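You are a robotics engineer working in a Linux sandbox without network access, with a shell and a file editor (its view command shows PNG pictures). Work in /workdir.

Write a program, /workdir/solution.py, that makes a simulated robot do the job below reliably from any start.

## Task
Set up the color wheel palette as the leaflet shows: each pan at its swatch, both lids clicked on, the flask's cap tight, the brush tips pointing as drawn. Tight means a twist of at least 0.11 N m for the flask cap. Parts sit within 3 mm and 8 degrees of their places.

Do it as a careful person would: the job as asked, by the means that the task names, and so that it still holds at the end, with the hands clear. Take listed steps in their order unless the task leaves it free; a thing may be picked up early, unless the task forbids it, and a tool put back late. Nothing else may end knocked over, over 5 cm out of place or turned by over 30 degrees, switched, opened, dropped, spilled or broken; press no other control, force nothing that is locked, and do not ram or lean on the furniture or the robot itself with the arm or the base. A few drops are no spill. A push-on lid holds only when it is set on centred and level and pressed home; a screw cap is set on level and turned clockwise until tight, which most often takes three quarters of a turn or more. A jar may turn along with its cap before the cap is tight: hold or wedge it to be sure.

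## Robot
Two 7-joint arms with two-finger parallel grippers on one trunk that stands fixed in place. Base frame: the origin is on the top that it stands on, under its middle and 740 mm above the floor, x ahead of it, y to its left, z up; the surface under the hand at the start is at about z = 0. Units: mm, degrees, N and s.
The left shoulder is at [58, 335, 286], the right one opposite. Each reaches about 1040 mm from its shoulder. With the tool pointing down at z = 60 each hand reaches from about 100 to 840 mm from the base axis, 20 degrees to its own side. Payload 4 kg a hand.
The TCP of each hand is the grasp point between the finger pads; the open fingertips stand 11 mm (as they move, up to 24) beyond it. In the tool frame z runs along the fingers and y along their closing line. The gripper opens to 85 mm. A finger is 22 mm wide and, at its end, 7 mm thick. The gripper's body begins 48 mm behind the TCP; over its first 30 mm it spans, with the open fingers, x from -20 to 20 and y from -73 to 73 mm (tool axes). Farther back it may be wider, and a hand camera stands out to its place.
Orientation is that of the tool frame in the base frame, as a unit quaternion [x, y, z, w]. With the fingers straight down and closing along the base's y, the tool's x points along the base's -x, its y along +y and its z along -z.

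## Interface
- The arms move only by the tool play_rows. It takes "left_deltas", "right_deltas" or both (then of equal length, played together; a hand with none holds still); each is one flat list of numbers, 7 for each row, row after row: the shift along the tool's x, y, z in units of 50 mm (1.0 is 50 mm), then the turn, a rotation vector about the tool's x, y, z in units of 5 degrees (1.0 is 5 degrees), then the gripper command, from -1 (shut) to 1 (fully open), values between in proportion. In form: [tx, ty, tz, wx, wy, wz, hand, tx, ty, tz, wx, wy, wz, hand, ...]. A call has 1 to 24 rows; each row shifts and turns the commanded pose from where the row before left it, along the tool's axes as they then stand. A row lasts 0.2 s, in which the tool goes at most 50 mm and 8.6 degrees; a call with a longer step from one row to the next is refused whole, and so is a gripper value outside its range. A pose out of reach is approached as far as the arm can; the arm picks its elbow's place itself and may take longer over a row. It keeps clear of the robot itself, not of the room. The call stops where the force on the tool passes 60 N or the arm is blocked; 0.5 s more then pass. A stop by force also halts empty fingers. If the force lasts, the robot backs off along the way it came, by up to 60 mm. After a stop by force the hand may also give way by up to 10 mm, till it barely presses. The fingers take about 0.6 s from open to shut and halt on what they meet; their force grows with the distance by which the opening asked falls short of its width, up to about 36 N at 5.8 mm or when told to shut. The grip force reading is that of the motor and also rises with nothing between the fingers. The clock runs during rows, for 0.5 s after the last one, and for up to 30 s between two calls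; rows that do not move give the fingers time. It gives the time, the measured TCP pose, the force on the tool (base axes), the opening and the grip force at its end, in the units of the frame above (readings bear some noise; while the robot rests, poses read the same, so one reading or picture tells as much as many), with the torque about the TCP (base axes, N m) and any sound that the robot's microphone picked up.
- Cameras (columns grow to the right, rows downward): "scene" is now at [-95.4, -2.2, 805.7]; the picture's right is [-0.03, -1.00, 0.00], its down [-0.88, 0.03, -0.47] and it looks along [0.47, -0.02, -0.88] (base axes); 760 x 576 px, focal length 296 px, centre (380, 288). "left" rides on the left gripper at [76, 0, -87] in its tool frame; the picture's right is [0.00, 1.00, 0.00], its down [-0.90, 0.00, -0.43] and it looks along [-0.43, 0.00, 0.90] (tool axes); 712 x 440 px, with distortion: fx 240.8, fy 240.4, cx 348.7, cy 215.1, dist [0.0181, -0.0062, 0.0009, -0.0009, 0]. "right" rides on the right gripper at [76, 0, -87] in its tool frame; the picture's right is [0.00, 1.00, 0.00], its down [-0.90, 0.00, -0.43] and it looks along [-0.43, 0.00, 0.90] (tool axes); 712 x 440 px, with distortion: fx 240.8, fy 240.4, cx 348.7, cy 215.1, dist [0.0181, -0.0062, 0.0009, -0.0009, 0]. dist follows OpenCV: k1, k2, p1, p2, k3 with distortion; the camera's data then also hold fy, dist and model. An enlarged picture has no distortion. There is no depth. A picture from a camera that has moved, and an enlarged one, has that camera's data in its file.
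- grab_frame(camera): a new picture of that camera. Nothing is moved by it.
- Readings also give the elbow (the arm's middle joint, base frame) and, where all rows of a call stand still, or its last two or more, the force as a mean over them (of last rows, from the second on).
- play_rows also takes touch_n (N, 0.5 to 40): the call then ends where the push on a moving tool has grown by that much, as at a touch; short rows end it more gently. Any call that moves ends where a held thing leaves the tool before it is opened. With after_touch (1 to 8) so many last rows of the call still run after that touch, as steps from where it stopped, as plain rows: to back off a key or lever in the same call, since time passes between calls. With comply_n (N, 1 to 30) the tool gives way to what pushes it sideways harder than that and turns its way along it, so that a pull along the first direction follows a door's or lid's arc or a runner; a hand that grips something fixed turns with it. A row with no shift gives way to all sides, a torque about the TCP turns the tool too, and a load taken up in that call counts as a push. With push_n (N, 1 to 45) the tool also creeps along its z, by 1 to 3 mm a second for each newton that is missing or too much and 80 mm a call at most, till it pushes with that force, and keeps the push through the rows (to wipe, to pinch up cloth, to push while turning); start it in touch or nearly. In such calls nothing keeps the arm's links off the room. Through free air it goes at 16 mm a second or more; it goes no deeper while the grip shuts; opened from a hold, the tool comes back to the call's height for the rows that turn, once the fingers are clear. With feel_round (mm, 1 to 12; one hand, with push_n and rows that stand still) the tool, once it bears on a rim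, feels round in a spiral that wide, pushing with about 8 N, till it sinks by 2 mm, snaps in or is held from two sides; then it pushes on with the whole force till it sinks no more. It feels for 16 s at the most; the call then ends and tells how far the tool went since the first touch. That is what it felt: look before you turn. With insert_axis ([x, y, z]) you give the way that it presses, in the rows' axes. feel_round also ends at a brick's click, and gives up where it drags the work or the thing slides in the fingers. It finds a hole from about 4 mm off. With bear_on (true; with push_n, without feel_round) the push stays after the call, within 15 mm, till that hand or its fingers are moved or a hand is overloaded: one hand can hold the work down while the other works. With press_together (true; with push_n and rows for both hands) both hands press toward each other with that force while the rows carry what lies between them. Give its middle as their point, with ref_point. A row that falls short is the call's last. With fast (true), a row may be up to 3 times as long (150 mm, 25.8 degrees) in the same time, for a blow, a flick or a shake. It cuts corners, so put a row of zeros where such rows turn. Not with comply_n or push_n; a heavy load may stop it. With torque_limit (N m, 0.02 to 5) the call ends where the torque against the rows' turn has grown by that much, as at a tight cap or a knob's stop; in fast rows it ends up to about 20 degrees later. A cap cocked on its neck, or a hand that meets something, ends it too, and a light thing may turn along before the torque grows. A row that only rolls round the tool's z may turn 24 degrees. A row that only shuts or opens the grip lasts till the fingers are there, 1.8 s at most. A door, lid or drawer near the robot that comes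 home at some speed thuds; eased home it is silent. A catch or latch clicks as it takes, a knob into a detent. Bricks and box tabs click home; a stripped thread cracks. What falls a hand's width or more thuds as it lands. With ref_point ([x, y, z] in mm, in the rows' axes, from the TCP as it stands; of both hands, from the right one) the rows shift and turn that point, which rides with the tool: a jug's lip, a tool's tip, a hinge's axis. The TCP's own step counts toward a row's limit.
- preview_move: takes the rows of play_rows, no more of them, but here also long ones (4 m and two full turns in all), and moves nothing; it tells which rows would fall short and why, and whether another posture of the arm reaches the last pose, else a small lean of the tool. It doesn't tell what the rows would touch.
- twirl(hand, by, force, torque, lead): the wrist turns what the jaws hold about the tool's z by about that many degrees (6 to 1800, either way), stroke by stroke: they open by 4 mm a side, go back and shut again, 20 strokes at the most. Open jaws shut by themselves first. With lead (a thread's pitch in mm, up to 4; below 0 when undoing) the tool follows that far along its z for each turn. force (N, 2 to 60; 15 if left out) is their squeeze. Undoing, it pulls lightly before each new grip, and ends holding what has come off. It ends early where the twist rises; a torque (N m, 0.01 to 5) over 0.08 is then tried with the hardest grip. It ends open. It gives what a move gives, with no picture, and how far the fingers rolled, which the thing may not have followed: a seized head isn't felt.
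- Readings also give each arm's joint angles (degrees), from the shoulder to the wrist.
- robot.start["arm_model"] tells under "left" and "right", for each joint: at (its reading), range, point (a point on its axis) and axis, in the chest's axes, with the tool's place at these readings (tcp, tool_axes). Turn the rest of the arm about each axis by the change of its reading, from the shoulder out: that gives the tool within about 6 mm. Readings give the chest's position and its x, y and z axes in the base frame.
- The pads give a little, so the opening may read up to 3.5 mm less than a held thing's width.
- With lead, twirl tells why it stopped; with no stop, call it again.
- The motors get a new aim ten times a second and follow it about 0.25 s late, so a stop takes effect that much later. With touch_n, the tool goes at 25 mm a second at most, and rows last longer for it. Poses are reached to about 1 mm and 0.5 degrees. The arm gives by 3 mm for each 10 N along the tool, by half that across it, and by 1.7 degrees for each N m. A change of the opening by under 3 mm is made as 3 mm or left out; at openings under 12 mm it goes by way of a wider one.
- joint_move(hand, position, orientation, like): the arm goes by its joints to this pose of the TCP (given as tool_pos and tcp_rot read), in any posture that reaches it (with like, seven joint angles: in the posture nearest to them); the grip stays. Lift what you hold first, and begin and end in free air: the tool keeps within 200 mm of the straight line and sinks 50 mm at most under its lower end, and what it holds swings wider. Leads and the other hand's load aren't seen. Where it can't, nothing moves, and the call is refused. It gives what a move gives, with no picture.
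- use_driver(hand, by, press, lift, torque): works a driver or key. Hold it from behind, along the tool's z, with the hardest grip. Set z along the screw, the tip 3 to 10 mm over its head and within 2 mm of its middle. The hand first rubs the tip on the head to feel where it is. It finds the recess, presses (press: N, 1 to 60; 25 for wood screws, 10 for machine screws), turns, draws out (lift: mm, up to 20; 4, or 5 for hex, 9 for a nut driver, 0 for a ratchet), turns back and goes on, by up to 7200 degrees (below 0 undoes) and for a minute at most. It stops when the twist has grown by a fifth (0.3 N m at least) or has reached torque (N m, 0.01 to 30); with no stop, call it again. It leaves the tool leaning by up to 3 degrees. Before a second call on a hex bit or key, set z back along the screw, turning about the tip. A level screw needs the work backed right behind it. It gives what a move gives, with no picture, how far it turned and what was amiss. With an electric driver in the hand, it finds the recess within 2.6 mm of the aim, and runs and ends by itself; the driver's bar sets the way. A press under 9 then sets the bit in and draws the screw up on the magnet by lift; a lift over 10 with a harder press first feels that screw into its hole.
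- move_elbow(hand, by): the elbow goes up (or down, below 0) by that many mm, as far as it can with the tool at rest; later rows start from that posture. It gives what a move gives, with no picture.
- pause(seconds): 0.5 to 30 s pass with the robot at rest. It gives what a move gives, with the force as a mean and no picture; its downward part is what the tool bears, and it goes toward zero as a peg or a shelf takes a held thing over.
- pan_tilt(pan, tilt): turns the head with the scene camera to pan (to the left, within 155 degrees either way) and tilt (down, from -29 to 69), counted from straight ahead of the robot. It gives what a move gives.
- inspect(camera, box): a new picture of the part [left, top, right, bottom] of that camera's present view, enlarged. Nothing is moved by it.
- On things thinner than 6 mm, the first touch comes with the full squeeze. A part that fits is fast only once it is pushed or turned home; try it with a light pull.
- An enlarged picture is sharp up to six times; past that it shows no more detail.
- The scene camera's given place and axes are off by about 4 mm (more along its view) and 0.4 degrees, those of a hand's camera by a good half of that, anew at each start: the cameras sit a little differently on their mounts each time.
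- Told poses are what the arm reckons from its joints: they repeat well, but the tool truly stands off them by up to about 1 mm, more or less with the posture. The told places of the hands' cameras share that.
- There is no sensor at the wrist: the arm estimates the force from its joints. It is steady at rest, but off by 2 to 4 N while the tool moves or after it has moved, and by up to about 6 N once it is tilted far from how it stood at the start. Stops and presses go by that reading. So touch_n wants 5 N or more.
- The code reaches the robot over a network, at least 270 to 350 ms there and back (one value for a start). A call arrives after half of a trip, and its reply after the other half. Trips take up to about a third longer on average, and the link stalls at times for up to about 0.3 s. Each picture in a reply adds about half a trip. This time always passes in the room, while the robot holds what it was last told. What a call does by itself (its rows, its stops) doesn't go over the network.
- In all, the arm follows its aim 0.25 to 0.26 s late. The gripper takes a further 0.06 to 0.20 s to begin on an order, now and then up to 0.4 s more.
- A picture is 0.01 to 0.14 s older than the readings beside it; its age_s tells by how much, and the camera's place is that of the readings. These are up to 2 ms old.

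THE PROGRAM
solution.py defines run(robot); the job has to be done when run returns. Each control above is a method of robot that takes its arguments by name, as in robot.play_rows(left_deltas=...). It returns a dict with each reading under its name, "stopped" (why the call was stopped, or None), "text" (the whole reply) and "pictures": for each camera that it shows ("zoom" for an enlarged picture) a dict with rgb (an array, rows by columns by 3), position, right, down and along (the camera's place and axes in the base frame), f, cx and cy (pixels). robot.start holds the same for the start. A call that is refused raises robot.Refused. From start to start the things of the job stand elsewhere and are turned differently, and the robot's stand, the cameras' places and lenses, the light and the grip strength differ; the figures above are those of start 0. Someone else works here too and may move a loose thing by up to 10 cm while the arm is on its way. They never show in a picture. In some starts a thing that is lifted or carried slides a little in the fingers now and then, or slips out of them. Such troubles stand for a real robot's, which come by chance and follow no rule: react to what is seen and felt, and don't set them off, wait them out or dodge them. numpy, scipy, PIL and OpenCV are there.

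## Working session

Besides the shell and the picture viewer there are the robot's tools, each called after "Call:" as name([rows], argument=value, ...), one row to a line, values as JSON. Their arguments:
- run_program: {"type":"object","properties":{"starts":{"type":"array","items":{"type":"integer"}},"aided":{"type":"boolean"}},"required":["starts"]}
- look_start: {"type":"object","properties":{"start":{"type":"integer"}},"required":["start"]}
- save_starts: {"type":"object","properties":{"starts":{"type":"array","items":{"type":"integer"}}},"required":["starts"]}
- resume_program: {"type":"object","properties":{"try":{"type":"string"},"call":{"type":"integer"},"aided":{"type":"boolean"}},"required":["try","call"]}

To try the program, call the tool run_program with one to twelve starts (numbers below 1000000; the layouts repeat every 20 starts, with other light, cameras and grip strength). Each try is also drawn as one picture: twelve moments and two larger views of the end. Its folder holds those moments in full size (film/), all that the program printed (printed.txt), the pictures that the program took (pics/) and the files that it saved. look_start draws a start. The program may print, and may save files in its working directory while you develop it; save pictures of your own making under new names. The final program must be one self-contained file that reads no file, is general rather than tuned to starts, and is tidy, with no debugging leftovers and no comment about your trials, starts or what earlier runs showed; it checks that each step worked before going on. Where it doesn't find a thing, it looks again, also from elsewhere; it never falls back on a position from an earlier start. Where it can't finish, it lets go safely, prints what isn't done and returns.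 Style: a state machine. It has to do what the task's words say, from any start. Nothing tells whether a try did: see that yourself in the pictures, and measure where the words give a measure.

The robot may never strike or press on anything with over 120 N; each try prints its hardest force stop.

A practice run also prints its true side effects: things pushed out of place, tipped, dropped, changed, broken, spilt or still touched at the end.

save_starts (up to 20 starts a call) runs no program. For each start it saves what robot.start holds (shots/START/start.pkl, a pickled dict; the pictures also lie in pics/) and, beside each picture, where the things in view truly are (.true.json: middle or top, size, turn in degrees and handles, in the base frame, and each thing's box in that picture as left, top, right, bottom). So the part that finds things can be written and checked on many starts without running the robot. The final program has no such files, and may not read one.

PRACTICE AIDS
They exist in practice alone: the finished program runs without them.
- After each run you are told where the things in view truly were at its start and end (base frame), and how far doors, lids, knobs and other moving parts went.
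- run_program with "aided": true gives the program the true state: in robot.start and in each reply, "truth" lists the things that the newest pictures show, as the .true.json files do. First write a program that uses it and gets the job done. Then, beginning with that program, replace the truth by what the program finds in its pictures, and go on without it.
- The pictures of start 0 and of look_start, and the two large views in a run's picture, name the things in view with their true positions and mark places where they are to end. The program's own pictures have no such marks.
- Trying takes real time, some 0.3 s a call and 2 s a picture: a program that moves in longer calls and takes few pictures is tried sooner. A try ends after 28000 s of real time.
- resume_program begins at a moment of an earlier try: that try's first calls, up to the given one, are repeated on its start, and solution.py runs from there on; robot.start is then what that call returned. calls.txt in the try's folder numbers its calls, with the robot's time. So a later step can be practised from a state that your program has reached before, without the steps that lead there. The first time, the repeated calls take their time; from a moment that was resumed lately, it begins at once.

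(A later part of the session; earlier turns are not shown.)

```bash
cd /workdir; ls; wc -l src/*.py; cat mk.sh; cat inj.py; cat inj2.py; cat dev.py
```

```text
a3.py
a4.py
a6.py
a8.py
a9.py
b1.py
b10.py
b2.py
b3.py
b4.py
b5.py
b6.py
b7.py
b8.py
b9.py
c1.py
cands.pkl
col.pkl
col2.pkl
d0.txt
d1.txt
d8.py
dd.py
dev.py
dv.py
e1.py
e2.py
e3.py
e4.py
e5.py
e6.py
ed.py
inj.py
inj2.py
lay.pkl
lg.py
lib0.py
lib1.py
mk.sh
off0.pkl
old
p2.py
p3.py
p4.py
p5.py
p6.py
p7.py
p8.py
pics
rec0.pkl
rec1.pkl
rest.pkl
rp.py
runs
s1.py
shots
solution.py
src
src_016
src_018
src_021
start0
t1.py
t10.py
t2.py
t3.py
t4.py
t5.py
t6.py
t7.py
t8.py
t9.py
tile.py
tilt.pkl
v
   91 src/00_head.py
  245 src/10_shapes.py
  179 src/15_kit.py
  282 src/17_find.py
   73 src/20_chain.py
  224 src/30_robot.py
  167 src/40_plan.py
  544 src/50_job.py
 1805 total
#!/bin/sh
# mk.sh [dev|extra files]: builds solution.py
cd /workdir; cat src/*.py "$@" > solution.py; python -m pyflakes solution.py 2>/dev/null; python -c "import solution"


# ================= dev: deliberate drops (never part of the final file)
_DROPPED = {}; _RNG = [None]
_carry = Job.carry
def _dropping_carry(self):
    arm, plan = self.arm, self.plan
    if _RNG[0] is None: _RNG[0] = np.random.default_rng(int(abs(arm.robot.start['left_tool_pos'][0] * 10)))
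    rng = _RNG[0]
    if self.step.name in _DROPPED or rng.random() > (0.45 if self.step.kind is PAN else 0.3 if self.step.kind is FLASK else 0.6):
        _DROPPED[self.step.name] = 0
        return _carry(self)
    _DROPPED[self.step.name] = 1
    L('== CARRY-DROP', self.step.name)
    arm.lift(plan.height - self.thing.frame[2, 3], step=12)
    arm.line(shifted(arm.aim, detour(self.thing.middle)))
    goal = self.over_seat(plan.height - self.seat_of(self.step)[2, 3])
    count = int(max(norm((goal - arm.aim)[:3, 3]) / 25, abs(plan.spin) / 7)) + 2
    frames = between(arm.aim, goal, np.arange(1, count + 1) / count, plan.spin)
    at = min(int(rng.integers(0, count)), 20); frames = frames[:at + 3]
    steps = inv([arm.aim, *frames[:-1]]) @ frames
    rows = np.column_stack([steps[:, :3, 3] / 50, turn_of(steps[:, :3, :3]) / 5, np.where(np.arange(len(frames)) >= at, 2 * (plan.width + 16) / WIDE_OPEN - 1, -1)])
    arm.reply = arm.robot.play_rows(**{f"{arm.side}_deltas": rows.ravel().tolist()})
    arm.aim, arm.holds, arm.opening = arm.tool, None, plan.width + 16
    L('  DROP', self.step.name, 'at row', at, 'of', count, 'near', frames[at][:3, 3].round(), 'height', plan.height)
    raise Setback('dropped on purpose')
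Job.carry = _dropping_carry


# ================= dev: deliberate tipping and wedging (never part of the final file)
_DONE = set(); _errands = Job.errands
def _mischief(self, thing, solids):
    name = self.step.name; n = self.steps.index(self.step)
    if name not in _DONE and thing.kind in (PAN, CUP):
        if thing.kind is PAN and n % 3 == 2:
            for x in (-60, 0, 60):
                for yaw in (30, 150):
                    seat = self.wheel @ pose([x, 133 + 16.7 + 1.0, -17], yawed(yaw))
                    if room_for(thing, seat[None], [s for s in solids if s.size != BOARD.size]) > 3:
                        for dy in (0, 1.5, 3):
                            yield State.LAY, plan_move(self.arms, thing, grasps(thing, self.wheel), shifted(seat, [0, dy, 21]), pose()[None], 55, solids, [])
        for seat, twists in free_spots(thing, self.wheel, solids):
            yield State.LAY, plan_move(self.arms, thing, tumbles(thing, self.wheel, np.zeros(3)), seat, twists, self.height_over(thing, seat) + 15, solids, [])
    yield from _errands(self, thing, solids)
Job.errands = _mischief
_wrap(Job, 'lay', before=lambda job: _DONE.add(job.step.name))
_choose = Job.choose
def _short(self):
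    for s in self.steps[6:12] + self.steps[14:]: s.setbacks = 99
    o = _choose(self)
    return State.END if o is State.INSPECT else o
Job.choose = _short


# ================= dev hooks (never part of the final file)
import time as _time, pickle as _pickle, os as _os
np.set_printoptions(precision=2, suppress=True, linewidth=200)
_LOG = None; _T0 = _time.time(); _N = [0]; _JOB = [None]; _TRUTH = {}
def L(*a):
    global _LOG
    if _LOG is None: _LOG = open('log.txt', 'w')
    print(*a, file=_LOG, flush=True)
def P(f): return '%s r%s' % (f[:3, 3].round(2), turn_of(f[:3, :3]).round(1))
def PY(f): return '%s yaw %.1f tilt %.1f' % (f[:3, 3].round(2), yaw_of(f), tilt_of(f))
class _R:
    def __init__(s, r): s.r = r; s.start = r.start; s.Refused = r.Refused
    def __getattr__(s, name):
        def call(**k):
            _N[0] += 1
            try: o = getattr(s.r, name)(**k)
            except s.r.Refused as e:
                L('   #%d %s REFUSED %s' % (_N[0], name, e)); raise
            if name in ('inspect', 'grab_frame'):
                _TRUTH['now'] = o.get('truth') or []
                L('   #%d %s %s %s' % (_N[0], name, k.get('camera'), k.get('box'))); return o
            h = k.get('hand') or ('left' if 'left_deltas' in k else 'right')
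            if name == 'twirl': L('   keys', [k for k in o if not k.startswith(('left', 'right'))], repr(o.get('fingers rolled')))
            extra = [l for l in o['text'].split('\n') if not l.startswith(('left_', 'right_', 'chest', 'head', 'clock')) and 'joints allow' not in l]
            L('   #%d %s %s n%d %s p%s F%s w%.1f t%.0f %s' % (_N[0], name, h[0], len(k.get(h + '_deltas', [])) // 7, {a: b for a, b in k.items() if a in ('touch_n', 'push_n')} or '',
              o[h + '_tool_pos'], o[h + '_contact_force'], o[h + '_width'], o['clock'], ' | '.join(extra)[:400]))
            return o
        return call
def _truth(thing):
    best = None
    for t in _TRUTH.get('now', []):
        d = thing.middle - t['centre']
        if norm(d) < 25 and (best is None or norm(d) < norm(best[1])): best = (t['name'], d)
    return 'vs %s %s' % (best[0][:10], best[1].round(1)) if best else ''
def _wrap(owner, name, after=None, before=None):
    f = getattr(owner, name) if owner else globals()[name]
    def g(*a, **k):
        if before: before(*a, **k)
        o = f(*a, **k)
        if after: after(o, *a, **k)
        return o
    if owner: setattr(owner, name, g)
    else: globals()[name] = g
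for _s in State:
    if hasattr(Job, _s.name.lower()):
        _wrap(Job, _s.name.lower(), before=lambda job, _s=_s: L('== %s %s (real %.0f cpu %.0f)' % (_s.name, job.step.name if job.step else '', _time.time() - _T0, _time.process_time())))
_wrap(Job, 'count', before=lambda job, st, tr: L('!! SETBACK', st.name, tr))
_wrap(None, 'lens_mount', lambda o, *a: L('  mount', P(o[0]), 'wheel', PY(o[1]), 'miss %.2f' % o[2]))
_wrap(None, 'find_wheel', lambda o, *a: L('  find_wheel', None if o is None else PY(o)))
def _planned(_, job):
    o, th = job.plan, job.thing
    L('  plan', job.errand.name, o.arm.side, th.kind.name, PY(th.frame), 'agr %.2f odd %.2f' % (th.agreement, th.oddness), _truth(th), 'lean %.0f w %.0f/%.0f spin %.0f h %.0f' % (np.degrees(np.arcsin(o.grasp[2, 0])), o.width, o.opening, o.spin, o.height), 'q', o.posture.round(), '' if job.errand is State.SEAT else 'to %s face %s' % (PY(o.seat @ o.twist), job.face.round(1)))
_wrap(Job, 'head_for_part', _planned)
_wrap(None, 'aligned', lambda o, th, fr: L('  near', PY(th.frame), 'agr %.2f odd %.2f' % (th.agreement, th.oddness), 'moved', (o - fr)[:3, 3].round(1), '%.1f' % angle_between(o, fr), _truth(th)))
_wrap(None, 'gripped', lambda o, kind, view, guess, last, tool, width: L('  held', (inv(tool) @ o[0])[:3, 3].round(2), 'dr', turn_of((inv(tool) @ o[0] @ inv(guess) @ tool)[:3, :3]).round(1), 'd', (inv(tool) @ o[0] - inv(tool) @ guess)[:3, 3].round(2), 'agr %.2f' % o[1]))
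_fit = fit
def fit(model, views, guess, spread, *a, **k):
    o = _fit(model, views, guess, spread, *a, **k)
    if model is WHEEL: L('  wheel', PY(o[0]), 'agr %.2f' % o[1])
    return o
_wrap(Job, 'sight_held', lambda o, job: L('  off seat', P(inv(job.seat_of(job.step) @ job.plan.twist) @ job.arm.tool @ job.held)))
_wrap(Job, 'height_of_held', lambda o, job: L('  down', P(inv(job.seat_of(job.step) @ job.plan.twist) @ job.arm.tool @ job.held)))
_wrap(Job, 'sits', lambda o, job, step, view, *a: L('  sits', step.name, o[1], PY(inv(job.seat_of(step)) @ o[0].frame), 'agr %.2f unlike %.2f' % (o[0].agreement, o[0].unlike[step.tint])))
_wrap(Job, 'take_stock', lambda o, job, view: L('  stock', len(job.things), ' '.join('%s%s%.1f' % ((t.tint[:4] if t.kind in KINDS else t.tint[-4:].upper()), t.middle.round().astype(int), t.merit) for t in job.things if view.sees(t.middle[None])[0]).replace('  ', ' ')))
_REC = []; _ZOOMS = [0]
def _looked(view, cam, frame, points, tiles=(1, 1)):
    n = tiles[0] * tiles[1]
    view.rec = dict(zooms=list(range(_ZOOMS[0], _ZOOMS[0] + n)), mount=cam.mount, blinds=[], truth=_TRUTH.get('now'), call=_N[0])
    _ZOOMS[0] += n
_wrap(Camera, 'look', _looked)
_wrap(Arm, 'look', lambda view, *a: view.rec.update(blinds=[(b.frame, b.size, b.corner) for b in view.blinds]))
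_wrap(None, 'gripped', lambda o, kind, view, guess, last, tool, width: _REC.append(dict(what='held', kind=kind.name, view=view.rec, guess=guess, last=last, width=width, tool=tool, out=o, step=_JOB[0].step.name)))
_wrap(Job, 'run', before=lambda job: _JOB.__setitem__(0, job))
_wrap(Job, 'sits', lambda o, job, step, view, *a: _REC.append(dict(what='sits', kind=step.kind.name, view=view.rec, seat=job.seat_of(step), out=(o[0].frame, o[0].agreement), step=step.name, wheel=job.wheel, placed=[(b.frame, b.size, b.corner) for b in job.placed(step, step.under)])))
_wrap(Job, 'take_stock', lambda o, job, view: _REC.append(dict(what='stock', view=view.rec, wheel=job.wheel, things=[(t.kind.name, t.frame) for t in job.things])))
_settle = settle
def settle(kind, view, near, scope=1, *a, **k):
    o = _settle(kind, view, near, scope, *a, **k)
    if scope == 3: _REC.append(dict(what='near', kind=kind.name, view=view.rec, guess=near, out=(o.frame, o.agreement), step=_JOB[0].step.name))
    return o
_run = run
def run(robot):
    try: _run(_R(robot))
    finally: _pickle.dump(_REC, open('rec.pkl', 'wb')); L('END real %.0f cpu %.0f' % (_time.time() - _T0, _time.process_time()))
```

```bash
cd /workdir; cat src/50_job.py | head -520
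```

```text
# ------------------------------------------------------------------ the job

class State(Enum):
    SURVEY = auto()
    CALIBRATE = auto()
    CHOOSE = auto()
    SEARCH = auto()
    APPROACH = auto()
    DRAG = auto()
    GRASP = auto()
    CARRY = auto()
    LAY = auto()
    SEAT = auto()
    RELEASE = auto()
    PRESS = auto()
    SCREW = auto()
    UNSCREW = auto()
    VERIFY = auto()
    RECOVER = auto()
    INSPECT = auto()
    END = auto()


MOST_SETBACKS = 12    # for one step, and for the work between the steps
MOST_INSPECTIONS = 3
TOUCH = 7.0
DRAG_PUSH, LID_PUSH = 8.0, 38.0
CAP_TORQUE, CAP_PITCH = 0.17, 2.4
LEAST_TURN = 270.0    # of a cap that is not cocked


class Job:
    """The state machine. Each state is a method that returns the next state or raises a Setback."""

    def __init__(self, robot):
        self.robot, self.head = robot, Camera(robot, "scene")
        self.arms = [Arm(robot, side) for side in ("left", "right")]
        self.arm, self.uncalibrated = self.arms[0], self.arms[::-1]
        self.steps, self.things, self.wheel = leaflet(), [], None
        self.step = self.thing = self.plan = None
        self.errand = State.SEAT    # what the plan is for: to seat the part, to lay it aside, or to drag it
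        self.face = np.zeros(3)    # the way in which the part's top points, if that is known of a tipped one
        self.taken = self.held = None    # the part in the tool's frame, as it was taken and as it was last seen
        self.spot = None    # where the part was last known to be
        self.shunned, self.looked_from, self.setbacks, self.inspections = [], [], 0, 0

    def run(self):
        state = State.SURVEY
        while state is not State.END:
            try:
                state = getattr(self, state.name.lower())()
            except (Setback, self.robot.Refused) as trouble:
                self.count(state, trouble)
                state = State.RECOVER if self.setbacks < MOST_SETBACKS else State.END
        self.finish()

    def count(self, state, trouble):
        """Books a setback on the step, or on the whole job when there is no step to go on with."""
        print(f"{self.step.name if self.step else 'palette'}, {state.name.lower()}: {trouble}")
        account = self.step if self.step and self.step.setbacks < MOST_SETBACKS else self
        account.setbacks += MOST_SETBACKS // 2 if state in (State.SURVEY, State.SEARCH) else 1

    # ---- what is known of the table

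    def seat_of(self, step):
        return self.wheel @ (step.under.placed @ step.seat if step.under else step.seat)

    def placed(self, *but):
        return [step.kind.body.at(self.wheel @ step.placed) for step in self.steps
                if step.placed is not None and step not in but]

    def solids(self, but=None):
        if self.wheel is None:
            return TRUNK
        return [*(thing.solid for thing in self.things if thing is not but), *self.placed(),
                *(solid.at(self.wheel) for solid in FIXTURES), *TRUNK]

    def height_over(self, thing, seat):
        """The height at which the thing's foot passes all that is on the way to its seat."""
        way = np.vstack([np.linspace(thing.middle + detour(thing.middle), end, 30) for end in (thing.middle, seat[:3, 3])])
        tops = [WHEEL_TOP + 14.5, thing.frame[2, 3], seat[2, 3] + thing.kind.sunk]
        for solid in (*self.placed(), *(other.solid for other in self.things if other is not thing)):
            way[:, 2] = solid.frame[2, 3]
            if solid.distance(way).min() < (110 if thing.kind is BRUSH else 55):
                tops.append(solid.skin(50)[:, 2].max())
        return max(tops) + 12

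    def screened(self, view, *but):
        """The view with the rims of the wells and the placed parts in its way."""
        return view.behind([WELLS.at(self.wheel), *self.placed(*but)])

    def is_placed(self, thing, view):
        """Whether the view's thing is a part that sits in its seat, be it misjudged in its depth."""
        steps = [step for step in self.steps if step.placed is not None]
        return any(solid.distance(thing.middle) < (8 if thing.kind is step.kind else 2)
                   or thing.tint == step.tint and thing.lines_up(solid, view)
                   for step, solid in zip(steps, self.placed()))

    def take_stock(self, view):
        """Brings the list of loose parts up to date with the view."""
        view = self.screened(view, *(step.under for step in self.steps if step.placed is None))
        kinds = KINDS + (self.step.kind.tipped if self.looked_from and self.step else ())
        found = [thing for thing in find_things(view, self.wheel, kinds) if not self.is_placed(thing, view)]
        for old in self.things:
            new = next((thing for thing in found if thing.overlaps(old)), None)
            if new is None and not old.shows_in(view.behind([*self.placed(), *TRUNK])):
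                found.append(old)
            elif new is None:
                new = rested(settle(old.kind, view, old.frame, 8), view, self.wheel)
                if new.merit > 0.52 and not any(new.overlaps(thing) for thing in found):
                    found.append(new)
            if new and new.kind is old.kind and norm(new.middle - old.middle) < 4 + 12 * new.grain:
                new.pool(old)
                if old.grain < 0.7 * new.grain:
                    new.frame, new.grain = old.frame, old.grain
        self.things = found

    def parts_for(self, step):
        """The loose parts that suit the step when all of their kind are dealt out by colour, or else the tipped ones."""
        wanted = [other for other in self.steps if other.kind is step.kind and other.placed is None]
        things = [thing for thing in self.things if thing.kind is step.kind]
        costs = np.reshape([min(thing.unlike[other.tint], 0.7) - 0.2 * thing.merit
                            for other in wanted for thing in things], (len(wanted), len(things)))
        return ([things[column] for row, column in zip(*linear_sum_assignment(costs))
                 if wanted[row].tint == step.tint and things[column].unlike[step.tint] < 0.6]
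                or [thing for thing in self.things if thing.kind in step.kind.tipped])

    def part_for(self, step):
        """Of the parts that suit the step, the nearest to the spot or else to its seat."""
        place = self.seat_of(step)[:3, 3] if self.spot is None else self.spot
        return min(self.parts_for(step), key=lambda thing: norm(thing.middle - place), default=None)

    # ---- looking

    def park(self, but=None):
        """Takes the hands out of the way, the working one first."""
        for arm in sorted(self.arms, key=lambda arm: arm is not self.arm):
            if arm is not but:
                self.arm = arm
                arm.park(self.solids())

    def go(self, arm, postures):
        """Makes the arm the working one and brings it to one of the postures."""
        self.park(but=arm)
        self.arm = arm
        arm.travel(postures, self.solids())

    def errands(self, thing, solids):
        """What may be done with the part, best first: each an errand with its plan, or with None if it cannot be."""
        def plan(part, ways, seat, twists, height):
            return plan_move(self.arms, part, ways, seat, twists, height, solids, self.shunned)

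        def turn_over(frame, seat, twists):
            part, face = replace(thing, frame=frame), (frame @ inv(thing.frame))[:3, :3] @ self.face
            return plan(part, tumbles(part, self.wheel, face), seat, twists, self.height_over(part, seat) + 15)

        kind, ways = thing.kind, grasps(thing, self.wheel)
        if kind in KINDS:
            seat, twists = self.seat_of(self.step), pose(rotation=yawed(np.arange(0, 360, kind.period or 30)))
            yield State.SEAT, plan(thing, ways, seat, twists, self.height_over(thing, seat))
        spots = list(free_spots(thing, self.wheel, solids))
        for seat, twists in () if kind in KINDS else spots:
            yield State.LAY, turn_over(thing.frame, seat, twists)
        for seat, twists in spots:
            handy = np.array([twist for twist in twists if kind in KINDS or turn_over(seat @ twist, seat, twists)])
            yield State.LAY, plan(thing, ways, seat, handy, self.height_over(thing, seat))
        for end in () if kind is FLASK else drag_ends(thing, self.wheel, solids):
            yield State.DRAG, plan(thing, presses(thing), end, pose()[None], end[2, 3])

    def head_for_part(self):
        """Plans the part's move, and brings the hand to where that begins."""
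        thing = self.thing
        self.spot, self.face = thing.middle, -UP if thing.kind.name == UPSIDE_DOWN else self.face
        errand, plan = next((each for each in self.errands(thing, self.solids(thing)) if each[1]), (None, None))
        if plan is None:
            raise Setback("no hand can get at it")
        self.errand, self.plan = errand, plan
        if (plan.arm is not self.arm or np.abs(plan.posture - plan.arm.read("joint angles")).max() > 12
                or norm((lookouts(thing.frame @ plan.grasp) - plan.arm.tool)[:3, 3]) > 30):
            self.go(plan.arm, plan.posture[None])

    def gaze(self, arm, place, radius, height, yaws, tiles=(1, 1)):
        self.go(arm, arm.postures_at(arm.gazes(place, height, yaws)))
        return arm.look(around(place, radius), tiles)

    def overview(self):
        with contextlib.suppress(Setback):
            self.park()
        self.robot.pan_tilt(pan=0, tilt=62)
        frame = View([self.robot.grab_frame(camera="scene")["pictures"]["scene"]]).told
        return self.head.look(frame, grid((0, 560), (-600, 600), [0]), (3, 2))

    def sweep(self, weights, count):
        """Hands' views, each from a fresh vantage that shows most of the ground that still weighs."""
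        for _ in range(count):
            gains = {(arm, index): gain * (1.3 if arm is self.arm else 1) for arm in self.arms
                     for index, gain in enumerate(arm.vantages[1] @ weights) if (arm, index) not in self.looked_from}
            self.looked_from.append(max(gains, key=gains.get))
            arm, index = self.looked_from[-1]
            posture, shown = (each[index] for each in arm.vantages)
            try:
                self.go(arm, posture[None])
            except Setback as trouble:
                print(f"a view is left out: {trouble}")
                continue
            yield arm.look(GROUND[shown * weights >= 0.2 * max(shown * weights)], (2, 2))
            weights = weights * (1 - 0.8 * shown)

    def views(self, spot=None):
        """Views of the table, each from elsewhere, beginning around the spot."""
        distances = norm(GROUND - ([300, 0, 0] if spot is None else spot), axis=1)
        if spot is not None:
            yield from self.sweep(np.exp(-(distances / 100) ** 2), 3)
        yield self.overview()
        yield from self.sweep(np.exp(-distances / 500), 14)

    def sight_wheel(self, view, blinds=()):
        """Measures the wheel in a hand's view."""
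        guess = pose([*self.wheel[:2, 3], WHEEL_TOP], yawed(yaw_of(self.wheel)))
        view, spread = view.behind([*self.placed(), *blinds]), (2, 2, 1.5, 0.3, 0.3, 1)
        wheel, agreement = fit(WHEEL, view, guess, spread)
        if agreement < 0.85:
            other, better = max((fit(WHEEL, view, shifted(guess, shift), spread) for shift in around(0, 2.5)),
                                key=lambda result: result[1])
            if better > agreement + 0.05:
                wheel, agreement = other, better
        if agreement < 0.4:
            self.uncalibrated = [self.arm]
            raise Setback("the palette is not where it was")
        self.wheel = wheel

    def sight_held(self):
        """Measures the part in the fingers and the wheel under it, in one picture."""
        arm, kind = self.arm, self.step.kind
        top = around(apply(arm.tool @ self.held, UP * kind.patch[0]), max(kind.body.size[:2]) / 2 + 14)
        view = arm.look(np.vstack([top, around(self.seat_of(self.step)[:3, 3], 100 if kind is BRUSH else 45)]))
        frame, agreement = gripped(kind, view, arm.tool @ self.taken, arm.tool @ self.held, arm.tool, self.plan.width)
        if agreement < 0.55:
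            raise Setback("it does not show in the fingers")
        self.held = inv(arm.tool) @ frame
        self.sight_wheel(view, [kind.body.at(frame)])

    def sits(self, step, view, leeway=1.0):
        """The step's part as the view has it, and whether it sits in its seat."""
        seat = shifted(self.seat_of(step), -UP * step.kind.drawn_on)
        thing = settle(step.kind, self.screened(view, step, step.under), seat, 2, 0.15 * leeway - 0.1)
        off = inv(seat) @ thing.frame
        turned = abs(wrapped(yaw_of(off), step.kind.period)) if step.kind.period else 0
        worst = max(norm(off[:2, 3]) / 2, abs(off[2, 3]) / 1.8, tilt_of(off) / 5, turned / 5)
        return thing, thing.agreement > 0.35 and thing.unlike[step.tint] < 0.7 and worst < leeway

    # ---- poses of the tool

    def over_seat(self, height):
        """The tool's pose with the held part at the height over its seat."""
        return shifted(self.seat_of(self.step), UP * height) @ self.plan.twist @ inv(self.held)

    def height_of_held(self):
        return (self.arm.tool @ self.held - self.seat_of(self.step))[2, 3]

    def height_on_rim(self):
        """The held part's height over its seat when the fingertips stand on a rim as high as the seat is deep."""
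        tips = grid((-11, 11), [0], [tip_reach(self.plan.width)])
        return self.step.kind.sunk - apply(inv(self.held), tips)[:, 2].min()

    def upright(self, height, opening):
        """The tool pointing straight down, with its fingertips at the height over the seat."""
        yaw = yaw_of(self.arm.aim @ pose(rotation=tool_down(0).T))
        return pose(self.seat_of(self.step)[:3, 3] + UP * (height + tip_reach(opening)), tool_down(yaw))

    # ---- the states

    def survey(self):
        for view in self.views():
            self.wheel = find_wheel(view)
            if self.wheel is not None:
                self.take_stock(view)
                return State.CALIBRATE
        raise Setback("it was not found")

    def calibrate(self):
        """Finds how a hand's camera truly sits, from three views of the wheel."""
        arm, views, wheels = self.uncalibrated[0], [], []
        for yaws in ((70, 50, 30), (0, -15, 15), (-70, -50, -30)):
            views.append(self.gaze(arm, self.wheel[:3, 3], 120, 165 + 5 * self.setbacks, arm.sign * np.array(yaws)))
            wheels.append(find_wheel(views[-1]))
            if wheels[-1] is None:
                raise Setback("a hand's camera does not find it")
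        mount, self.wheel, miss = lens_mount(views, wheels)
        if miss > 2:
            raise Setback("a hand's views of it disagree")
        arm.camera.mount = mount
        self.uncalibrated.remove(arm)
        return State.CALIBRATE if self.uncalibrated else State.CHOOSE

    def choose(self):
        """Takes up the first step that is still open."""
        step = next((step for step in self.steps if step.placed is None and step.setbacks < MOST_SETBACKS
                     and (step.under is None or step.under.placed is not None)), None)
        if step is not self.step:
            self.step, self.spot, self.face, self.shunned, self.looked_from = step, None, np.zeros(3), [], []
        if step is None:
            return State.INSPECT
        self.thing = self.part_for(step)
        return State.SEARCH if self.thing is None else State.APPROACH

    def search(self):
        """Looks for the part; a tipped one counts from the second view on."""
        for count, view in enumerate(self.views(self.spot)):
            self.take_stock(view)
            if any(count or thing.kind in KINDS for thing in self.parts_for(self.step)):
                return State.CHOOSE
        raise Setback("it was not found")

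    def approach(self):
        """Goes over the part, looks at it from there, and plans anew."""
        self.head_for_part()
        self.take_stock(self.arm.look(around(self.spot, 115 if self.step.kind is BRUSH else 90)))
        self.plan, self.thing = None, self.part_for(self.step)
        if self.thing is None:
            return State.SEARCH
        if norm(self.thing.middle - self.spot) > 130:
            raise Setback("it is not where it was seen")
        self.head_for_part()
        return State.DRAG if self.errand is State.DRAG else State.GRASP

    def drag(self):
        """Draws a part that the fingers cannot get at into the open, with their tips on it."""
        arm, plan, thing = self.arm, self.plan, self.thing
        press = thing.frame @ plan.grasp
        arm.opening = 0
        arm.line(lookouts(press), backed(press, 8), step=30)
        if not arm.line(arm.true_to(backed(press, -thing.kind.body.size[2])), step=2, touch_n=TOUCH):
            raise Setback("the fingers did not meet it")
        arm.line(shifted(arm.aim, (plan.seat - thing.frame)[:3, 3]), step=3, push_n=DRAG_PUSH)
        self.things.remove(thing)
        return self.leave_aside("it is drawn into the open")

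    def grasp(self):
        """Looks at the part from close by, feels for the ground beside it, and takes it."""
        arm, plan, thing, kind = self.arm, self.plan, self.thing, self.thing.kind
        pick, over = thing.frame @ plan.grasp, kind.body.size[2] - kind.hold + 14
        arm.opening = plan.opening
        arm.line(lookouts(pick), backed(pick, over), step=30)
        view = self.screened(arm.look(around(thing.middle, 70 if kind is BRUSH else 32)), self.step.under)
        near = rested(settle(kind, view, thing.frame, 3), view, self.wheel)
        if near.agreement < 0.5 or near.oddness > 0.7:
            self.things.remove(thing)
            raise Setback("it is not where it was seen")
        frame = aligned(near, thing.frame)
        stayed = norm(near.middle - thing.middle) < 8 and angle_between(frame, thing.frame) < 10
        thing.pool(near)
        thing.frame, thing.grain = frame, near.grain
        if not stayed or thing not in self.parts_for(self.step):
            raise Setback("it has another colour" if stayed else "it lies otherwise than it seemed")
        self.things.remove(thing)
        pick, growth = frame @ plan.grasp, tip_reach(plan.width) - tip_reach(plan.opening)
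        arm.line(arm.true_to(backed(pick, over - 10)))
        arm.line(arm.true_to(backed(pick, -growth - 3)), step=4, touch_n=TOUCH)
        higher = max(arm.tool[2, 3] + growth + 0.8 - pick[2, 3], 0)
        if higher > 4.5:
            raise Setback("the fingers met something")
        arm.line(arm.true_to(backed(pick, higher)))
        arm.take(plan.width)
        self.taken = self.held = centred(inv(arm.tool) @ frame, inv(plan.grasp))
        return State.CARRY

    def carry(self):
        arm, plan = self.arm, self.plan
        over = shifted(plan.seat, UP * (plan.height - plan.seat[2, 3])) @ plan.twist @ inv(self.held)
        arm.lift(plan.height - self.thing.frame[2, 3], step=12)
        arm.line(shifted(arm.aim, detour(self.thing.middle)), over, spin=plan.spin)
        return self.errand

    def lay(self):
        """Sets the part down on a free spot, where it can be taken in a better way."""
        self.face = (self.plan.seat @ self.plan.twist @ inv(self.thing.frame))[:3, :3] @ self.face
        self.set_down()
        return self.leave_aside("it is laid aside" if self.thing.kind in KINDS else "it is turned over or laid aside")

    def leave_aside(self, report):
        """Takes the hand off a part that is to be found and taken anew."""
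        self.spot, self.held, self.plan = self.plan.seat[:3, 3], None, None
        self.count(self.errand, report)
        self.arm.rise()
        return State.SEARCH

    def seat(self):
        """Lines the part up over its seat and lowers it in by feel."""
        arm, kind, misses = self.arm, self.step.kind, 0
        for _ in range(10):
            self.sight_held()
            goal, lowest = self.over_seat(kind.sunk + 3), max(self.height_on_rim(), 1) if kind is PAN else 1
            if lowest > kind.sunk + 1.2 or clearance(self.over_seat(lowest), self.plan.width, self.solids()) < 0:
                raise Setback("it has slid too far in the fingers")
            off = ((arm.tool - goal) @ self.held)[:3, 3]
            if norm(off[:2]) > 1.0 or abs(off[2]) > 2 or angle_between(arm.tool, goal) > 2:
                arm.line(arm.true_to(shifted(goal, UP * 4)))
                arm.line(arm.true_to(goal), step=2)
                continue
            highest = max(kind.sunk - (2.3 if misses < 2 else 1.1), lowest + 0.8)
            arm.line(*(arm.true_to(self.over_seat(height)) for height in (kind.sunk + 1, -6)), step=1.5, touch_n=TOUCH)
            if self.height_of_held() > highest:
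                arm.lift(-6, step=1.2, touch_n=TOUCH + 2)
            if -3.5 < self.height_of_held() <= highest:
                return State.SCREW if kind is CAP else State.RELEASE
            misses += 1
            arm.lift(kind.sunk + 3 - (arm.aim @ self.held - self.seat_of(self.step))[2, 3])
            if misses == 4:
                break
        raise Setback("it does not go into its seat")

    def release(self):
        self.spot, self.held = self.seat_of(self.step)[:3, 3], None
        self.arm.grip(self.plan.width + 7)
        return State.PRESS if self.step.kind is LID else State.VERIFY

    def press(self):
        """Presses the lid home with the shut fingers."""
        arm, top = self.arm, LID.body.size[2]
        arm.lift(top + 12)
        arm.grip(0)
        arm.line(self.upright(top + 5, 0))
        arm.line(arm.true_to(self.upright(top - 28, 0)), step=1.5, touch_n=LID_PUSH)
        arm.line(self.upright(top + 3, 0), step=8)
        arm.grip(LID.body.size[0] + 14)
        return State.VERIFY

    def screw(self):
        """Turns the cap till it is tight."""
        arm, width, turned = self.arm, CAP.body.size[0], 0
        self.spot, self.held = self.seat_of(self.step)[:3, 3], None
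        upright = self.upright(CAP.hold, width)
        if angle_between(arm.tool, upright) > 1.5:
            arm.grip(width + 10)
            arm.line(arm.true_to(upright), step=3)
        start = arm.tool[2, 3]
        for _ in range(3):
            turned += arm.twirl(by=720, torque=CAP_TORQUE, lead=CAP_PITCH)
            if arm.reply["stopped"] or arm.tool[2, 3] > start - CAP_PITCH / 3:
                break
        if "torque asked for" in str(arm.reply["stopped"]) and turned > LEAST_TURN:
            arm.grip(width + 14)
            return State.VERIFY
        self.count(State.SCREW, "it does not get tight on its thread")
        return State.UNSCREW if self.step.setbacks < MOST_SETBACKS else State.RECOVER

    def unscrew(self):
        """Takes a cocked cap off again."""
        arm = self.arm
        arm.twirl(by=-1440, lead=-CAP_PITCH)
        arm.take(CAP.body.size[0])
        self.taken = self.held = inv(self.upright(CAP.hold, arm.holds)) @ self.seat_of(self.step) @ self.plan.twist
        arm.line(self.over_seat(CAP.sunk + 10), step=4)
        return State.SEAT

    def verify(self):
        """Lifts the hand off the part and sees whether it sits in its seat."""
        arm, step, seat = self.arm, self.step, self.seat_of(self.step)
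        for height in (14, 80):
            arm.lift(seat[2, 3] + step.kind.body.size[2] + height - arm.tip[2])
            view = arm.look(around(self.spot, 100 if step.kind is BRUSH else 50))
            self.sight_wheel(view, [step.kind.body.at(seat)])
            thing, sits = self.sits(step, view, 2 if step.under else 1)
            if sits:
                break
        if not sits or step.kind is LID and "snap" not in arm.heard:
            if thing.merit > 0.5:
                self.things.append(thing)
            raise Setback("it did not click" if sits else "it does not sit in its seat")
        seat = inv(self.wheel) @ self.seat_of(step)
        step.placed = shifted(seat, (inv(self.wheel) @ thing.frame - seat)[:3, 3] * (1, 1, 0))
        self.plan = None
        return State.CHOOSE

    def recover(self):
        """Sets down what the hand holds, draws it up, and looks anew."""
        arm = self.arm
        if self.plan is not None:
            self.shunned.append((self.plan.arm, self.thing.frame @ self.plan.grasp))
        if arm.holds:
            self.put_back()
        elif self.held is not None:
            self.spot, self.face = arm.tip * (1, 1, 0) + UP * WHEEL_TOP, np.zeros(3)
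        self.held = self.plan = None
        if arm.opening == 0:
            arm.grip(arm.read("width") + 7)
        arm.rise()
        if self.uncalibrated:
            return State.SURVEY
        return State.SEARCH if self.step and self.step.setbacks < MOST_SETBACKS else State.CHOOSE

    def put_back(self):
        """Sets the held part down where it was taken; if that has failed once, where it is."""
        arm, plan = self.arm, self.plan
        self.plan, self.spot = None, arm.tip * (1, 1, 0) + UP * WHEEL_TOP
        if plan is not None:
            self.spot, back = self.thing.middle, self.thing.frame @ plan.grasp
            high = shifted(back, UP * (plan.height - self.thing.frame[2, 3]))
            arm.lift(max(high[2, 3] - arm.aim[2, 3], 0), step=12)
            arm.line(shifted(high, detour(self.thing.middle)), spin=-plan.spin / 2)
            arm.line(high)
        self.set_down()

    def set_down(self):
        arm = self.arm
        arm.lift(-max(arm.tip[2], 0), step=3, touch_n=TOUCH)
        arm.grip(arm.holds + 7)

    def inspect(self):
        """Looks the palette over; what is not seen in its seat from any of three sides is taken up again."""
        covered = [step.under for step in self.steps if step.placed is not None]
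        doubted = [step for step in self.steps if step.placed is not None and step not in covered]
        for yaws in ((0, -20, 20), (60, 80, 40), (-60, -80, -40)):
            if doubted:
                view = self.gaze(self.arm, apply(self.wheel, [0, -30, 0]), 165, 190, yaws, (2, 2))
                self.sight_wheel(view)
                doubted = [step for step in doubted if not self.sits(step, view, 2)[1]]
```

```bash
cd /workdir; sed -n 520,560p src/50_job.py; cat src/00_head.py src/30_robot.py
```

```text
                doubted = [step for step in doubted if not self.sits(step, view, 2)[1]]
        for step in doubted:
            print(f"{step.name}, inspect: it is no longer in its seat")
            step.placed = None
        for step in self.steps:
            step.setbacks = 0
        self.inspections += 1
        done = all(step.placed is not None for step in self.steps)
        return State.END if done or self.inspections >= MOST_INSPECTIONS else State.CHOOSE

    def finish(self):
        """Lets go safely, clears the hands away, and tells what is not done."""
        for arm in sorted(self.arms, key=lambda arm: arm is not self.arm):
            try:
                if arm.holds:
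                    self.put_back()
                arm.park(self.solids())
            except (Setback, self.robot.Refused) as trouble:
                print(f"{arm.side} hand, clearing away: {trouble}")
        undone = [step.name for step in self.steps if step.placed is None]
        print(f"Not done: {', '.join(undone)}." if undone else "The palette is set up.")


def run(robot):
    Job(robot).run()
"""Sets up the color wheel palette as its leaflet shows.

Lengths are in mm, angles in degrees, forces in N. A pose is a 4 x 4 matrix.
A part's frame has its origin in the middle of its foot, z up, x along its length.
"""
import contextlib
import copy
import functools
import itertools
from dataclasses import dataclass, replace
from enum import Enum, auto

import cv2
import numpy as np
from numpy.linalg import inv, norm
from scipy import ndimage
from scipy.optimize import least_squares, linear_sum_assignment, linprog
from scipy.spatial.transform import Rotation

UP = np.array([0.0, 0.0, 1.0])


# ------------------------------------------------------------------ poses

def pose(position=(0, 0, 0), rotation=np.eye(3)):
    count = np.broadcast_shapes(np.shape(position)[:-1], np.shape(rotation)[:-2])
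    matrix = np.tile(np.eye(4), (*count, 1, 1))
    matrix[..., :3, :3], matrix[..., :3, 3] = rotation, position
    return matrix


def turn(vector):
    return Rotation.from_rotvec(vector, degrees=True).as_matrix()


def turn_of(rotation):
    return Rotation.from_matrix(rotation).as_rotvec(degrees=True)


def yawed(angle):
    return turn(np.multiply.outer(angle, UP))


def shifted(frame, shift):
    moved = frame.copy()
    moved[..., :3, 3] += shift
    return moved


def apply(frame, points):
    return np.asarray(points, float) @ np.swapaxes(frame[..., :3, :3], -1, -2) + (
        frame[..., None, :3, 3] if frame.ndim > 2 else frame[:3, 3])


def unit(vectors):
    return vectors / np.maximum(norm(vectors, axis=-1, keepdims=True), 1e-9)


def yaw_of(frame):
    return np.degrees(np.arctan2(frame[..., 1, 0] - frame[..., 0, 1], frame[..., 0, 0] + frame[..., 1, 1]))


def tilt_of(frame):
    return np.degrees(np.arccos(np.clip(frame[2, 2], -1, 1)))


def wrapped(angle, period=360.0):
    return (angle + period / 2) % period - period / 2


def angle_between(first, second):
    cosine = ((first[..., :3, :3] * second[..., :3, :3]).sum((-1, -2)) - 1) / 2
    return np.degrees(np.arccos(np.clip(cosine, -1, 1)))


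def tool_down(yaw, lean=0.0):
    """Fingers down; at yaw 0 the camera is on the robot's side, and a lean raises it."""
    return yawed(yaw) @ turn([0, 180 + lean, 0])


def level(frame):
    return pose(frame[:3, 3], yawed(yaw_of(frame)))


def between(start, end, share, spin=0.0):
    """The pose at a share of the straight way from start to end, turning about the vertical by about spin."""
    share = np.asarray(share, float)
    spin = spin + wrapped(yaw_of(end @ inv(start)) - spin)
    rest = turn_of(inv(start)[..., :3, :3] @ yawed(-spin) @ end[..., :3, :3])
    return pose(start[..., :3, 3] + share[..., None] * (end - start)[..., :3, 3],
                yawed(share * spin) @ start[..., :3, :3] @ turn(share[..., None] * rest))


# ------------------------------------------------------------------ the robot

class Setback(Exception):
    """A move or a check did not work out."""


def tip_reach(opening):
    """How far the fingertips stand beyond the TCP."""
    return float(np.interp(opening, [20, 32, 44, 60, 85], [24, 23.2, 21.8, 18.5, 10.7]))


def gripper(opening):
    """The solids of the palm and the fingers, in the tool's frame."""
    tip, half, palm = tip_reach(opening), opening / 2, 64 + opening / 9
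    return [block((-20, 20), (-palm, palm), (-78, -48)),
            *(block((-x, x), (side * (half + inner), side * (half + outer)), (tip - top, tip - bottom))
              for x, inner, outer, bottom, top in ((11, 0, 7, 0, 38), (11, 3, 14, 7, 38), (14, 0, 34, 36, 72))
              for side in (-1, 1))]


WRIST = np.vstack([solid.skin(18) for solid in (
    post(0, 0, 40, (-140, -78)), block((60, 96), (-16, 16), (-115, -80)),
    block((-57, -28), (-25, 25), (-130, -86)), block((-46, 72), (-46, 46), (-165, -140)),
    post(0, 0, 48, (-300, -165)))])
TRUNK = [post(0, 0, 60, (0, 80)), block((0, 80), (-32, 32), (0, 80)), post(0, 0, 35, (0, 800)),
         post(60, 333, 48, (0, 340)), post(60, -333, 48, (0, 340))]
SWIVELS = (-55, -30, -80)
TRAVEL_HEIGHT = 140.0    # of the fingertips; a move by the joints may sink 50 under it
WIDE_OPEN = 85.0


@functools.lru_cache(32)
def hand_points(opening):
    """Points on the hand, and the room that each is given."""
    skin = np.vstack([solid.skin(6) for solid in gripper(opening)])
    return np.vstack([skin, WRIST]), np.repeat([0, 7], [len(skin), len(WRIST)])


def clearance(tools, opening, solids):
    """The hand's least distance from the solids."""
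    points, room = hand_points(round(opening))
    points = apply(np.reshape(tools, (-1, 4, 4)), points)
    return min((solid.distance(points) - room).min() for solid in solids)


class Camera:
    """Takes enlarged pictures, alone or joined to one view."""

    def __init__(self, robot, name):
        self.robot, self.name, self.mount = robot, name, np.eye(4)
        self.whole = View([robot.start["pictures"][name]])

    def look(self, frame, points, tiles):
        """A view of the points, for which the camera stands at frame."""
        self.whole.frame = frame
        size, tiles = self.whole.size, np.array(tiles)
        pixels = np.clip(self.whole.project(points), 0, size)
        stride = 0.96 * (tiles - 1) + 1
        tile = size * min(max(1 / 6, *(np.ptp(pixels, axis=0) / stride / size)), *(1 / stride))
        corner = np.clip((pixels.min(0) + pixels.max(0) - tile * stride) / 2, 0, size - tile * stride)
        pictures = []
        for index in itertools.product(*map(range, tiles)):
            low = np.floor(np.maximum(corner + 0.96 * tile * index, 0))
            box = [*low, *np.minimum(low + np.round(tile), size)]
            pictures.append(self.robot.inspect(camera=self.name, box=list(map(int, box)))["pictures"]["zoom"])
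        return View(pictures, self.mount)


def around(place, radius):
    return place + radius * spokes(range(0, 360, 30))


GROUND = grid(range(20, 561, 30), range(-630, 631, 30), [15])


class Arm:
    """An arm with its hand and camera. It keeps the commanded pose, on which rows build."""

    def __init__(self, robot, side):
        self.robot, self.side, self.sign = robot, side, 1 if side == "left" else -1
        self.reply, self.bias = robot.start, np.eye(4)
        chest = pose(robot.start["chest position"], np.transpose(robot.start["chest axes"]))
        self.chain = Chain(robot.start["arm_model"][side], chest)
        self.camera = Camera(robot, side)
        self.lens = inv(self.tool) @ self.camera.whole.told
        self.aim, self.opening, self.holds, self.heard = self.tool, WIDE_OPEN, None, ""
        self.home = pose([350, self.sign * 500, 280], tool_down(self.sign * 30))

    def read(self, name):
        return self.reply[f"{self.side}_{name}"]

    @property
    def tool(self):
        return pose(self.read("tool_pos"), Rotation.from_quat(self.read("tcp_rot")).as_matrix()) @ self.bias

    @property
    def tip(self):
        return apply(self.tool, UP * tip_reach(self.read("width")))

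    def look(self, points, tiles=(1, 1)):
        """A view of the points. The camera's place is told more steadily than the tool's, and corrects that."""
        view = self.camera.look(self.tool @ self.lens, points, tiles)
        self.bias = self.bias @ inv(self.tool) @ view.told @ inv(self.lens)
        return view.behind([solid.at(self.tool) for solid in gripper(self.read("width") + 2)])

    def gazes(self, place, height, yaws):
        """Poses of the tool, at the height, in which its camera is aimed at the place."""
        tools = pose(rotation=np.array([tool_down(yaw, lean) for yaw in yaws for lean in (0, 20)]))
        eyes, ways = (tools @ self.lens)[:, :3, 3], (tools @ self.lens)[:, :3, 2]
        return shifted(tools, place - eyes - ways * (place[2] - height - eyes[:, 2:]) / ways[:, 2:])

    def vantages(self):
        """Postures from which the hand looks over its side of the table, and how well each shows each GROUND point."""
        places = grid(range(150, 451, 75), self.sign * np.arange(-50, 551, 100), [220])
        axes = [tool_down(yaw, lean) for yaw in range(0, 360, 45) for lean in (0, 25)]
        tools = pose(places[:, None], np.array(axes)).reshape(-1, 4, 4)
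        postures, missed = self.chain.reach(tools, np.full(len(tools), SWIVELS[0]))
        good = [n for n in np.flatnonzero((missed < 1) & (self.chain.slack(postures) > 10))
                if clearance(tools[n], WIDE_OPEN, TRUNK) > 25]
        self.camera.whole.frame, eyes = self.lens, (tools[good] @ self.lens)[:, None, :3, 3]
        seen = self.camera.whole.sees(apply(inv(tools[good]), GROUND), gripper(WIDE_OPEN))
        for solid in TRUNK:
            seen &= ~solid.hides(eyes, GROUND)
        return postures[good], seen * np.interp(unit(eyes - GROUND)[..., 2], (0.6, 0.85), (0, 1))

    def play(self, frames, **options):
        """Moves through the poses; tells whether a touch ended it."""
        for first in range(0, len(frames), 24):
            chunk = frames[first:first + 24]
            steps = inv([self.aim, *chunk[:-1]]) @ chunk
            rows = np.column_stack([steps[:, :3, 3] / 50, turn_of(steps[:, :3, :3]) / 5,
                                    np.full(len(chunk), 2 * self.opening / WIDE_OPEN - 1)])
            self.reply = self.robot.play_rows(**{f"{self.side}_deltas": rows.ravel().tolist()}, **options)
            self.heard += str(self.reply.get("heard") or "")
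            stopped, short = self.reply["stopped"], "out of reach" in self.reply["text"]
            self.aim = self.tool if stopped or short else chunk[-1]
            if self.holds and self.read("width") < self.holds - 5:
                self.holds = None
                raise Setback("it slipped out of the fingers")
            if stopped and "as much as was asked" in stopped:
                return True
            if stopped or short:
                raise Setback(stopped or "a pose is out of reach")
        return False

    def line(self, *goals, step=25.0, spin=0.0, **options):
        """Moves straight from goal to goal, turning by about spin on the way to the last."""
        frames = [self.aim]
        for goal in goals:
            twist = spin if goal is goals[-1] else 0.0
            angle = np.hypot(twist, angle_between(frames[-1], goal))
            count = int(max(norm(goal[:3, 3] - frames[-1][:3, 3]) / step, angle / 7)) + 1
            frames.extend(between(frames[-1], goal, np.arange(1, count + 1) / count, twist))
        return self.play(np.array(frames[1:]), **options)

    def lift(self, by, **options):
        return self.line(shifted(self.aim, UP * by), **options)

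    def true_to(self, goal):
        """The pose to command for the goal, given how the tool now stands off its command beyond its play in z."""
        off = (self.aim - self.tool)[:3, 3]
        return shifted(goal, off - UP * np.clip(off[2], -1, 1))

    def grip(self, opening):
        self.opening, self.holds = float(np.clip(opening, 0, WIDE_OPEN)), None
        self.play(self.aim[None])

    def take(self, width):
        """Shuts the fingers on a thing of that width."""
        self.grip(0)
        if abs(self.read("width") - width) > 3.5:
            raise Setback("the fingers did not close on it")
        self.holds, self.heard = self.read("width"), ""

    def twirl(self, **options):
        """Turns what the fingers hold, stroke by stroke; tells by how much."""
        self.holds = None
        self.reply = self.robot.twirl(hand=self.side, **options)
        self.aim, self.opening = self.tool, self.read("width")
        return abs(self.reply["fingers rolled"])

    def rise(self):
        """Brings the empty hand up to where it can travel, and opens it."""
        if self.tip[2] < TRAVEL_HEIGHT - 15:
            self.lift(TRAVEL_HEIGHT - self.tip[2], step=35)
        if self.opening < WIDE_OPEN:
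            self.grip(WIDE_OPEN)

    def postures_at(self, goals):
        postures, missed = self.chain.reach(np.repeat(goals, len(SWIVELS), 0), np.tile(SWIVELS, len(goals)))
        return postures[missed < 1]

    def travel(self, postures, solids):
        """Goes by the joints to the handiest of the postures that it can reach on a clear way."""
        self.rise()
        slack = self.chain.slack(postures)
        for height in (0, 300) if (slack > 1).any() else ():
            if height:
                self.lift(max(height - self.aim[2, 3], 40), step=35)
            now = np.array(self.read("joint angles"))
            cost = np.abs(postures - now).max(1) + 8 * np.maximum(25 - slack, 0)
            for posture in postures[[index for index in np.argsort(cost) if slack[index] > 1][:6]]:
                way = self.chain.forward(np.linspace(now, posture, 14))[0]
                if clearance(way[1:], WIDE_OPEN, solids) > 5 and self.swing(way[-1], posture):
                    return
        raise Setback("there is no clear way for the arm")

    def swing(self, goal, posture):
        try:
            self.reply = self.robot.joint_move(hand=self.side, position=goal[:3, 3].tolist(), like=posture.tolist(),
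                                               orientation=Rotation.from_matrix(goal[:3, :3]).as_quat().tolist())
        except self.robot.Refused:
            return False
        self.aim = self.tool
        if self.reply["stopped"]:
            raise Setback(self.reply["stopped"])
        return True

    def park(self, solids):
        if norm(self.tool[:3, 3] - self.home[:3, 3]) > 20:
            self.travel(self.postures_at(self.home[None]), solids)
```

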